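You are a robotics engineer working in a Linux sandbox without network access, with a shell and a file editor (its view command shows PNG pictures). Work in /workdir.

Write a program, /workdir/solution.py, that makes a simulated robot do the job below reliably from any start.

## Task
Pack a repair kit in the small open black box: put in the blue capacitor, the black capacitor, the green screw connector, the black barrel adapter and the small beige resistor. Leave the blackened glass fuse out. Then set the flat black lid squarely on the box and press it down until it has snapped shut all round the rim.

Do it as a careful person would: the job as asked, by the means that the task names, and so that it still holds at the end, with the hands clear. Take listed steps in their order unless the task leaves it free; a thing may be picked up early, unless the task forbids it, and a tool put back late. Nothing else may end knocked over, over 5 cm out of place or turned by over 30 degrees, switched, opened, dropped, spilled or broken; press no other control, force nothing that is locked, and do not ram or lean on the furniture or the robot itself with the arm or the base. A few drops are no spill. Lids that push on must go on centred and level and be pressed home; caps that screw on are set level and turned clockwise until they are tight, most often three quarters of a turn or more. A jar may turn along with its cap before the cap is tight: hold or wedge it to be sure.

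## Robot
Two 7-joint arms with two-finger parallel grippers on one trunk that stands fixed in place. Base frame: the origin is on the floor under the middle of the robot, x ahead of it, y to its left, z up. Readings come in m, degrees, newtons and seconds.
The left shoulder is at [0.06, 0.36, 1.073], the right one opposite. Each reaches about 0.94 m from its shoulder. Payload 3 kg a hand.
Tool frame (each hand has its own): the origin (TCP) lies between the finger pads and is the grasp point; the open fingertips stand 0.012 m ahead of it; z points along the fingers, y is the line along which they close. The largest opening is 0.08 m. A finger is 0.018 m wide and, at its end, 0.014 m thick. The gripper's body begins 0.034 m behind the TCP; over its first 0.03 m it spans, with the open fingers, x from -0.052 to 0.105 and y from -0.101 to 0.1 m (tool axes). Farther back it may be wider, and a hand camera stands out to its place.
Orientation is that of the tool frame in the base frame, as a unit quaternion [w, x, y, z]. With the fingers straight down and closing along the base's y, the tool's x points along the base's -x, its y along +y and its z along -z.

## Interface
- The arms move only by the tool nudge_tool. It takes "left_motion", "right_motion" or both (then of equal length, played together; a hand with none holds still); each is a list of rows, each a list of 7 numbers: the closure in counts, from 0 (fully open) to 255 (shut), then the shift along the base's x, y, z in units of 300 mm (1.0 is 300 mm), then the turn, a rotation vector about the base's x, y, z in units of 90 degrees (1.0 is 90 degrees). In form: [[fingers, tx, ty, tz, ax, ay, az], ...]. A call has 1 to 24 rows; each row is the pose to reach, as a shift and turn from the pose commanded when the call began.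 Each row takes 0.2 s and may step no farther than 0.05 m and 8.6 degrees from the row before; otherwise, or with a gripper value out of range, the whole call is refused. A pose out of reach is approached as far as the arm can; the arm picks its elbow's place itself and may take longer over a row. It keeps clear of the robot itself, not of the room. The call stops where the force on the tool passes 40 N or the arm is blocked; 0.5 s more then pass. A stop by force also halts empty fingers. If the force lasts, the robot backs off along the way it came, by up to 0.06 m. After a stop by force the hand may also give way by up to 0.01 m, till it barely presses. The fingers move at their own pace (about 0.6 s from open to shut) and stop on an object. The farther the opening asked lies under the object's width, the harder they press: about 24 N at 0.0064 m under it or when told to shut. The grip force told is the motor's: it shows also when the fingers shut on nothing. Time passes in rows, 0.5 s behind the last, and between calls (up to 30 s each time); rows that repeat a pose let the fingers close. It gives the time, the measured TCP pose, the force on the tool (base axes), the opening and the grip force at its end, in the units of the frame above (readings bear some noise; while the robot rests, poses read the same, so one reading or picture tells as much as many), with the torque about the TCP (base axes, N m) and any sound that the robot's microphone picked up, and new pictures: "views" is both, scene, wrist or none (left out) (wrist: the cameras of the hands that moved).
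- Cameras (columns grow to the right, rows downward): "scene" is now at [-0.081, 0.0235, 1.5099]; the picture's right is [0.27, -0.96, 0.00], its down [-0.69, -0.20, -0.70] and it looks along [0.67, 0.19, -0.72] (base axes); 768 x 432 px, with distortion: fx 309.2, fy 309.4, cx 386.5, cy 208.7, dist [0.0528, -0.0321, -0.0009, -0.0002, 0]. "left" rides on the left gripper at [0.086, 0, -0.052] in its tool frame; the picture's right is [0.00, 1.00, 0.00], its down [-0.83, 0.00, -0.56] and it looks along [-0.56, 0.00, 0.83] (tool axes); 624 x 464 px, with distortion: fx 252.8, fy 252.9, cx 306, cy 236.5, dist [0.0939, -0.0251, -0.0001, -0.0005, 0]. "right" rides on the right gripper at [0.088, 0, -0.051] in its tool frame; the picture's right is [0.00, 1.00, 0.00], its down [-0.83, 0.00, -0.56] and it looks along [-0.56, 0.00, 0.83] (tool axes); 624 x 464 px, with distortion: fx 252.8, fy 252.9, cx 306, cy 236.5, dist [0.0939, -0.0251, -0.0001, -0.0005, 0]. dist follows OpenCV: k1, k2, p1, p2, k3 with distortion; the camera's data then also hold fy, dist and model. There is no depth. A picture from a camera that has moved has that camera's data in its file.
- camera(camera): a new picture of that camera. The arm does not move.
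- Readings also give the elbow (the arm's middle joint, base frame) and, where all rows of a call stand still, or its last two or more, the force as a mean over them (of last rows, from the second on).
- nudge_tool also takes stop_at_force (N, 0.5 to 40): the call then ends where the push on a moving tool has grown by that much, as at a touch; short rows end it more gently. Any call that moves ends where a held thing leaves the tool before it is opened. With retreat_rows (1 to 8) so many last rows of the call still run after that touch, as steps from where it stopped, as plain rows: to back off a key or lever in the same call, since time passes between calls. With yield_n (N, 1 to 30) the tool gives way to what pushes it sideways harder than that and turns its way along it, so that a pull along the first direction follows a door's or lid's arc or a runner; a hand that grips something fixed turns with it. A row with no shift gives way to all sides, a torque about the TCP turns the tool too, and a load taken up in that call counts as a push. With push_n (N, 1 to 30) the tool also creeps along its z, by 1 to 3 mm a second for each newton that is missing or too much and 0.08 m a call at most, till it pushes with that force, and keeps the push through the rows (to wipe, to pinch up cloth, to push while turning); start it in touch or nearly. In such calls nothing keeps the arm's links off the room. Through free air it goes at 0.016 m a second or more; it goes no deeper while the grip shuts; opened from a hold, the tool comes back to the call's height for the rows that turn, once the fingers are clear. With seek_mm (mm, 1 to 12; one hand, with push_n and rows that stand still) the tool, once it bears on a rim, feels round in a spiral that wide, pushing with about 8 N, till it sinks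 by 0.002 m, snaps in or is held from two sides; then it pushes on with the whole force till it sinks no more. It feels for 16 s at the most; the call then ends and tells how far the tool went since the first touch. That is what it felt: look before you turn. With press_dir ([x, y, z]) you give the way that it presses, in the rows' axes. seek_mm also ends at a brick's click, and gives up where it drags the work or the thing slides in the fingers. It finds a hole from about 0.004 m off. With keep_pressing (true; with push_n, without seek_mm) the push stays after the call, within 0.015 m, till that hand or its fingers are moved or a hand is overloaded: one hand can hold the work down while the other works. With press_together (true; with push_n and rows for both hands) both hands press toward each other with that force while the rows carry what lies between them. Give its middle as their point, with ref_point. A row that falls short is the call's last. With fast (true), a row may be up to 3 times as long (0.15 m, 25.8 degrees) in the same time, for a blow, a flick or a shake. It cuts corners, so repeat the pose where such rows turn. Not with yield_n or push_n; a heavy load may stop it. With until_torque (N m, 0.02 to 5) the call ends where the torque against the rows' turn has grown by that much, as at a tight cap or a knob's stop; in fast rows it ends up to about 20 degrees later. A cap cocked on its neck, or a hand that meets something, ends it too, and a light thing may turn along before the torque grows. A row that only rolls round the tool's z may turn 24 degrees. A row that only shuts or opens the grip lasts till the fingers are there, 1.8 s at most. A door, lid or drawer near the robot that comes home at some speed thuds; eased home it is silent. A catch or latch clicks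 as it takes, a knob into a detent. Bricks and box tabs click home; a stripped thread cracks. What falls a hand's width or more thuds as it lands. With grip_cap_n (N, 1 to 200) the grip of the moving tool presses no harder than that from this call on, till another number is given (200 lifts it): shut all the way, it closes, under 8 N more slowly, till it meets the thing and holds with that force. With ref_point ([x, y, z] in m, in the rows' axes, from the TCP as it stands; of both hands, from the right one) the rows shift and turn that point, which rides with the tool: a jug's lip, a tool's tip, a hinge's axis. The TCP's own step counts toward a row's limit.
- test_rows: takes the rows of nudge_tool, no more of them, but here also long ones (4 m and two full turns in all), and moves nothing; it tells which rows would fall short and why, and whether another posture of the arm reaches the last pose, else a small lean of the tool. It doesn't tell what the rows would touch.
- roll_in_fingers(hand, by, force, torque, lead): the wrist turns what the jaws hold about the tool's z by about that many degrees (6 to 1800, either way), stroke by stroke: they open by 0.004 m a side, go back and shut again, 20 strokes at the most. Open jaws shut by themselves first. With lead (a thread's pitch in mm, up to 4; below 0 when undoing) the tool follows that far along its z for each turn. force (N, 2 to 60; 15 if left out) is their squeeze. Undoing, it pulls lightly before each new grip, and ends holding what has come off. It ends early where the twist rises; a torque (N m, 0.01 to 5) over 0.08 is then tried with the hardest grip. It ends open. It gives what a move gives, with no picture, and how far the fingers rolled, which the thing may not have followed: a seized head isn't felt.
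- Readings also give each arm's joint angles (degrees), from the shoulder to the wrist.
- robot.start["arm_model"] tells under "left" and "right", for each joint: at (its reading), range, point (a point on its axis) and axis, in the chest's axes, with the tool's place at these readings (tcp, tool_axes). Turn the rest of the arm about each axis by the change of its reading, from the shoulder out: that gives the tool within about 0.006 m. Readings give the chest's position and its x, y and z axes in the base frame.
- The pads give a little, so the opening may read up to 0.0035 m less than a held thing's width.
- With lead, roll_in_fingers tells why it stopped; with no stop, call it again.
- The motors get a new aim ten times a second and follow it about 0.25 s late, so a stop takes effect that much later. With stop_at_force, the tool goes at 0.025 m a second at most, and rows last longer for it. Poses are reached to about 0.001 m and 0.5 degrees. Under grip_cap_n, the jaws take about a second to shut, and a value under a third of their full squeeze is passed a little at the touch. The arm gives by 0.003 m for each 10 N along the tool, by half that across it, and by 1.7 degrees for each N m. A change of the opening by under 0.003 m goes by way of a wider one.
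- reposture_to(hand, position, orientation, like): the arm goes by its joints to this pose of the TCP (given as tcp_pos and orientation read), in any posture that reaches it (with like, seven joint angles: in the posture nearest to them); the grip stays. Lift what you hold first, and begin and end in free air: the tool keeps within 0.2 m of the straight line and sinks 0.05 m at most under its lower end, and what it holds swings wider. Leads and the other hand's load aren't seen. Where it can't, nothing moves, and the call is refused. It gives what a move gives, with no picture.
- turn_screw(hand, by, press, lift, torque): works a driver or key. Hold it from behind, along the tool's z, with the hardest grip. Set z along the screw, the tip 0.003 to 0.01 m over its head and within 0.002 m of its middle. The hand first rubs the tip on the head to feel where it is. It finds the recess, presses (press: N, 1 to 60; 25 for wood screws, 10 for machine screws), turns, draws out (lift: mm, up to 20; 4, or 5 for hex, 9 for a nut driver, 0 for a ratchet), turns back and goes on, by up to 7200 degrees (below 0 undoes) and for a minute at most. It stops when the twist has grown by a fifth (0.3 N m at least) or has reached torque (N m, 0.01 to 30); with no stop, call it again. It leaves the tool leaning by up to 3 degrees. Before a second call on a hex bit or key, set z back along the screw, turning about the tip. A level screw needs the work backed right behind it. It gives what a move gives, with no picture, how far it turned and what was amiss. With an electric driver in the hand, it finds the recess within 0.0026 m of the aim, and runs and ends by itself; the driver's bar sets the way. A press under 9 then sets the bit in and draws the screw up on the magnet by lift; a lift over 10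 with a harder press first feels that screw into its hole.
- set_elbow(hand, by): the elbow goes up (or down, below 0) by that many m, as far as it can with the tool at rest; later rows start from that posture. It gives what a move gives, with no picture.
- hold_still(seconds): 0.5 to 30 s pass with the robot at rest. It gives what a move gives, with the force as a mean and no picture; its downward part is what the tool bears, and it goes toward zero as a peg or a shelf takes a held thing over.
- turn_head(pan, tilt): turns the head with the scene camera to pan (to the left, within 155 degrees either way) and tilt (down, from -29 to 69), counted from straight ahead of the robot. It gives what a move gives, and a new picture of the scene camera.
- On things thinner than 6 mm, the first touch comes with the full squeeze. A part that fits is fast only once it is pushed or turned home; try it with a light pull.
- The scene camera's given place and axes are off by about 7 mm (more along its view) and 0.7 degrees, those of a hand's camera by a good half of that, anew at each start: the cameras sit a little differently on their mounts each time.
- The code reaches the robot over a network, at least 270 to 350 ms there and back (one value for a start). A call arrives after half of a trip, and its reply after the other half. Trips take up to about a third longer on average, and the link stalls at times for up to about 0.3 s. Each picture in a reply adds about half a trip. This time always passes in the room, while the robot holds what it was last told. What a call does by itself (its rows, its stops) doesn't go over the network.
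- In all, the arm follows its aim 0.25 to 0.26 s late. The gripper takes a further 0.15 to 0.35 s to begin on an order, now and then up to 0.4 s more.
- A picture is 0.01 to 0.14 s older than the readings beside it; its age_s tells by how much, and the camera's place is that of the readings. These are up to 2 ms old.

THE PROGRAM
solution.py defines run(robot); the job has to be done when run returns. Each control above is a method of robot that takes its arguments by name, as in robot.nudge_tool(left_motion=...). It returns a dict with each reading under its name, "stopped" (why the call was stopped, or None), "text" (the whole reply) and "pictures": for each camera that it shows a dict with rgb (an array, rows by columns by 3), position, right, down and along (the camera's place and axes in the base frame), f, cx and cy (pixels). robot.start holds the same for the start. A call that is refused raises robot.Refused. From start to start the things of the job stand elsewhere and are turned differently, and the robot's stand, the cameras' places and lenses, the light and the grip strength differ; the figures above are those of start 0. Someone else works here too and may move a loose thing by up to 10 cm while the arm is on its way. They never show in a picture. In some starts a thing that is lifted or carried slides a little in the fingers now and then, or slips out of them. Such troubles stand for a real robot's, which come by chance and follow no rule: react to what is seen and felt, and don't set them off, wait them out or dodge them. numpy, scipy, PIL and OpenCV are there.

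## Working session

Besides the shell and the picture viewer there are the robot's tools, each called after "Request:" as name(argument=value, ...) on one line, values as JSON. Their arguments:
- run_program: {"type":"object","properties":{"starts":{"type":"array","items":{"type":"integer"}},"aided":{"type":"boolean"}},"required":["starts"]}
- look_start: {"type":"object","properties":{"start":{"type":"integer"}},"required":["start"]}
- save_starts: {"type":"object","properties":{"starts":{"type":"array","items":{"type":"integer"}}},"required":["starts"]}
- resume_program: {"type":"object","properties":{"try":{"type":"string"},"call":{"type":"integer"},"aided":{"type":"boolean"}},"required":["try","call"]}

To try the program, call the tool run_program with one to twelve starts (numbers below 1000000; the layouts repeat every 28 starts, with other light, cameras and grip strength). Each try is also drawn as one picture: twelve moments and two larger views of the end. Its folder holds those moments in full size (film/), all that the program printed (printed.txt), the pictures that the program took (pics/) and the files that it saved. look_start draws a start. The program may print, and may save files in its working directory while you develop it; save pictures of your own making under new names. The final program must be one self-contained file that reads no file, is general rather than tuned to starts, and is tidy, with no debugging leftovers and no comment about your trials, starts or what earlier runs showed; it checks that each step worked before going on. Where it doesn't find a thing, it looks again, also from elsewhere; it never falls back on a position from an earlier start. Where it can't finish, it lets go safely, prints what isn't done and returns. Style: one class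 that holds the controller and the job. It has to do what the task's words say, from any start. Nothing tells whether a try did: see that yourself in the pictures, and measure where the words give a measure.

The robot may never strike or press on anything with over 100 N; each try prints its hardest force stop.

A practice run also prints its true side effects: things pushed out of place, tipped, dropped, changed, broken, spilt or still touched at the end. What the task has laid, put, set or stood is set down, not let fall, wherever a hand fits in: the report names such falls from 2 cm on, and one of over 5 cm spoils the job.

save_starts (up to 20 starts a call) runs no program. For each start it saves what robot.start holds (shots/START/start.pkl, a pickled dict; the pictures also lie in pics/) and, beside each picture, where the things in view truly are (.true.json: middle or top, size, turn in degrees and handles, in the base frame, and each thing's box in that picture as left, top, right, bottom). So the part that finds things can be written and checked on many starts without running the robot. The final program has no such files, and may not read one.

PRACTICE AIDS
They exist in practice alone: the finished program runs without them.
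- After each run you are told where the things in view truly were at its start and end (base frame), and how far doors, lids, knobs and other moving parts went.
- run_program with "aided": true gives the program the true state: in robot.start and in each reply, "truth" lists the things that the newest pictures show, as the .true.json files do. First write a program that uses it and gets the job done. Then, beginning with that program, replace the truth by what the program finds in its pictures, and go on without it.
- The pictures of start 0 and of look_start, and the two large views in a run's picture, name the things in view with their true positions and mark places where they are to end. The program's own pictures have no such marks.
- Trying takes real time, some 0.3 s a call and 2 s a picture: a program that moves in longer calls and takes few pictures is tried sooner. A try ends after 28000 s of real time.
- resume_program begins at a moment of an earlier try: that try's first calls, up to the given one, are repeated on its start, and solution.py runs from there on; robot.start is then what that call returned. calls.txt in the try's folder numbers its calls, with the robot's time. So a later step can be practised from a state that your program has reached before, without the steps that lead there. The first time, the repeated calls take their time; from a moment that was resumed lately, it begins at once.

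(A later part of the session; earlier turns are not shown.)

View /workdir/tmp/a.png

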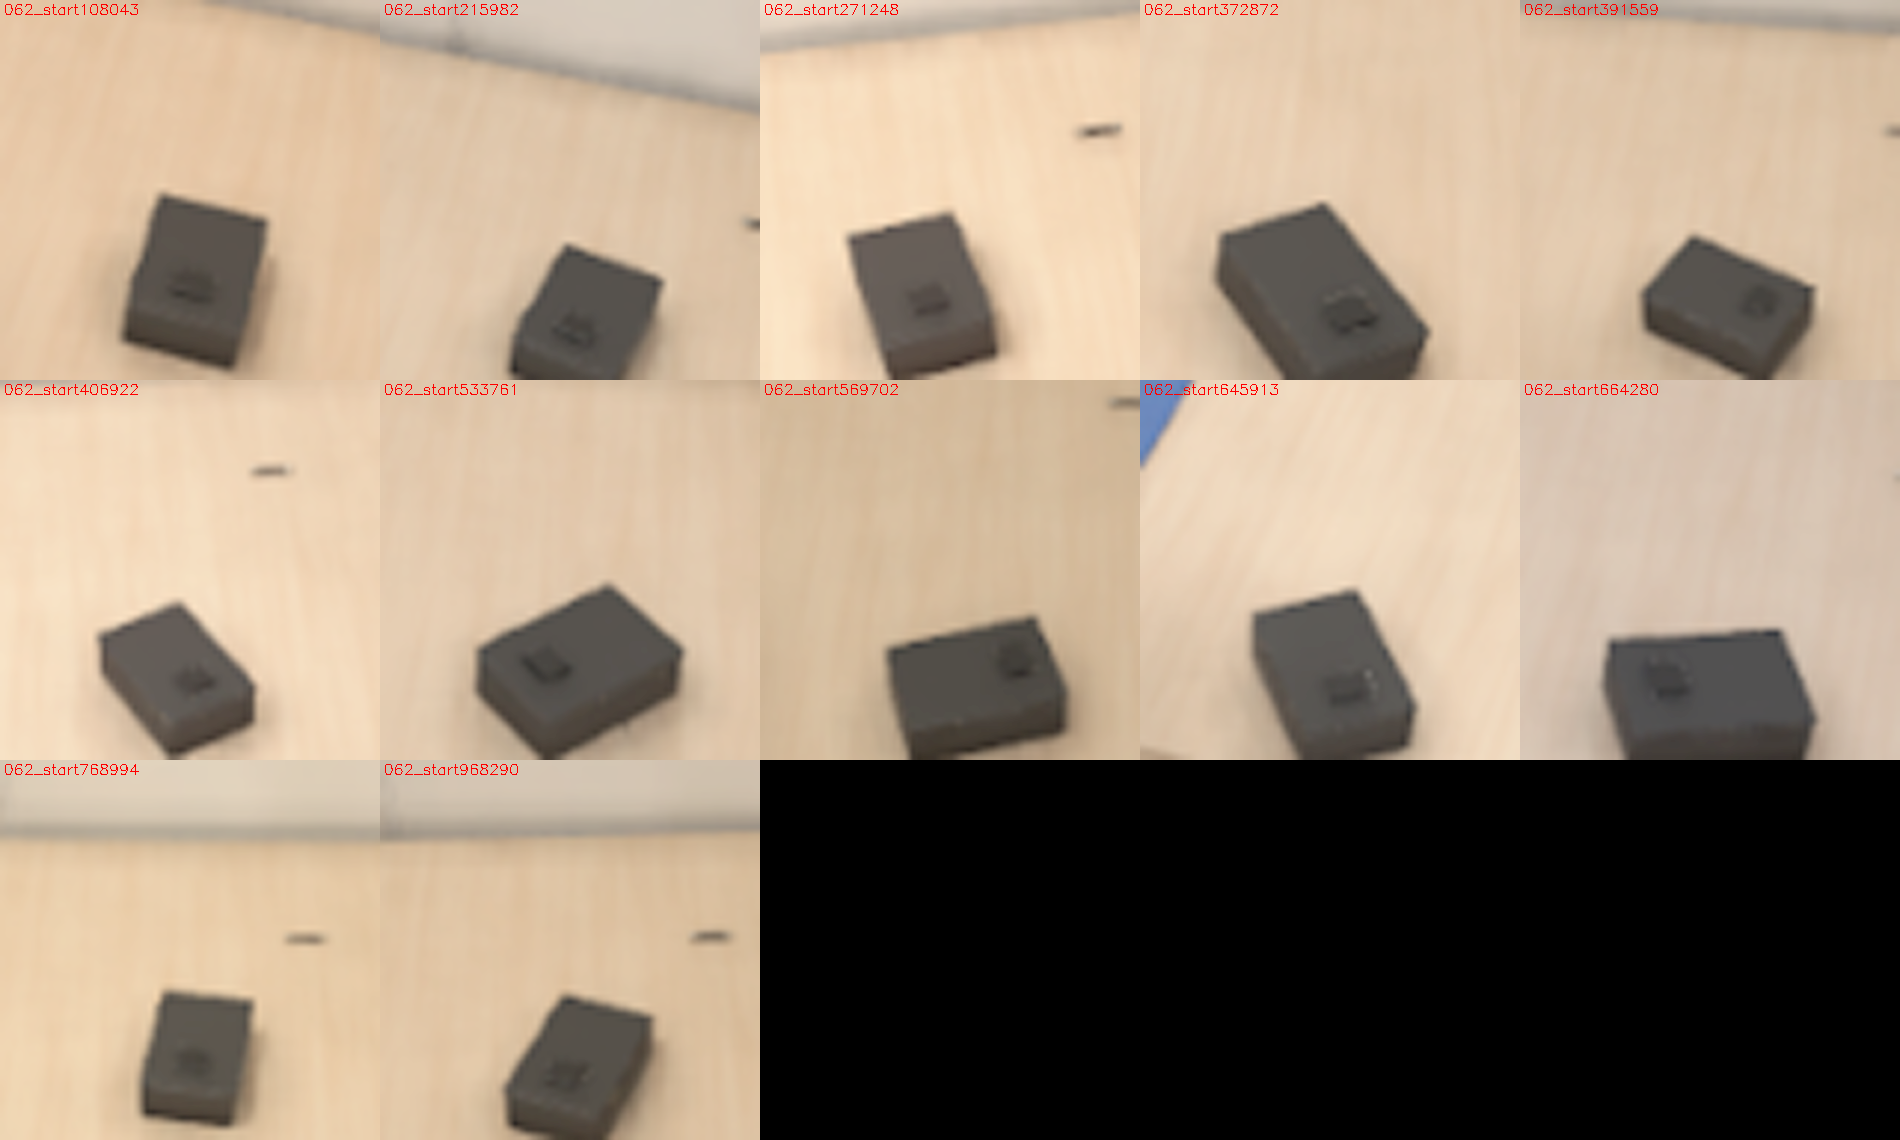

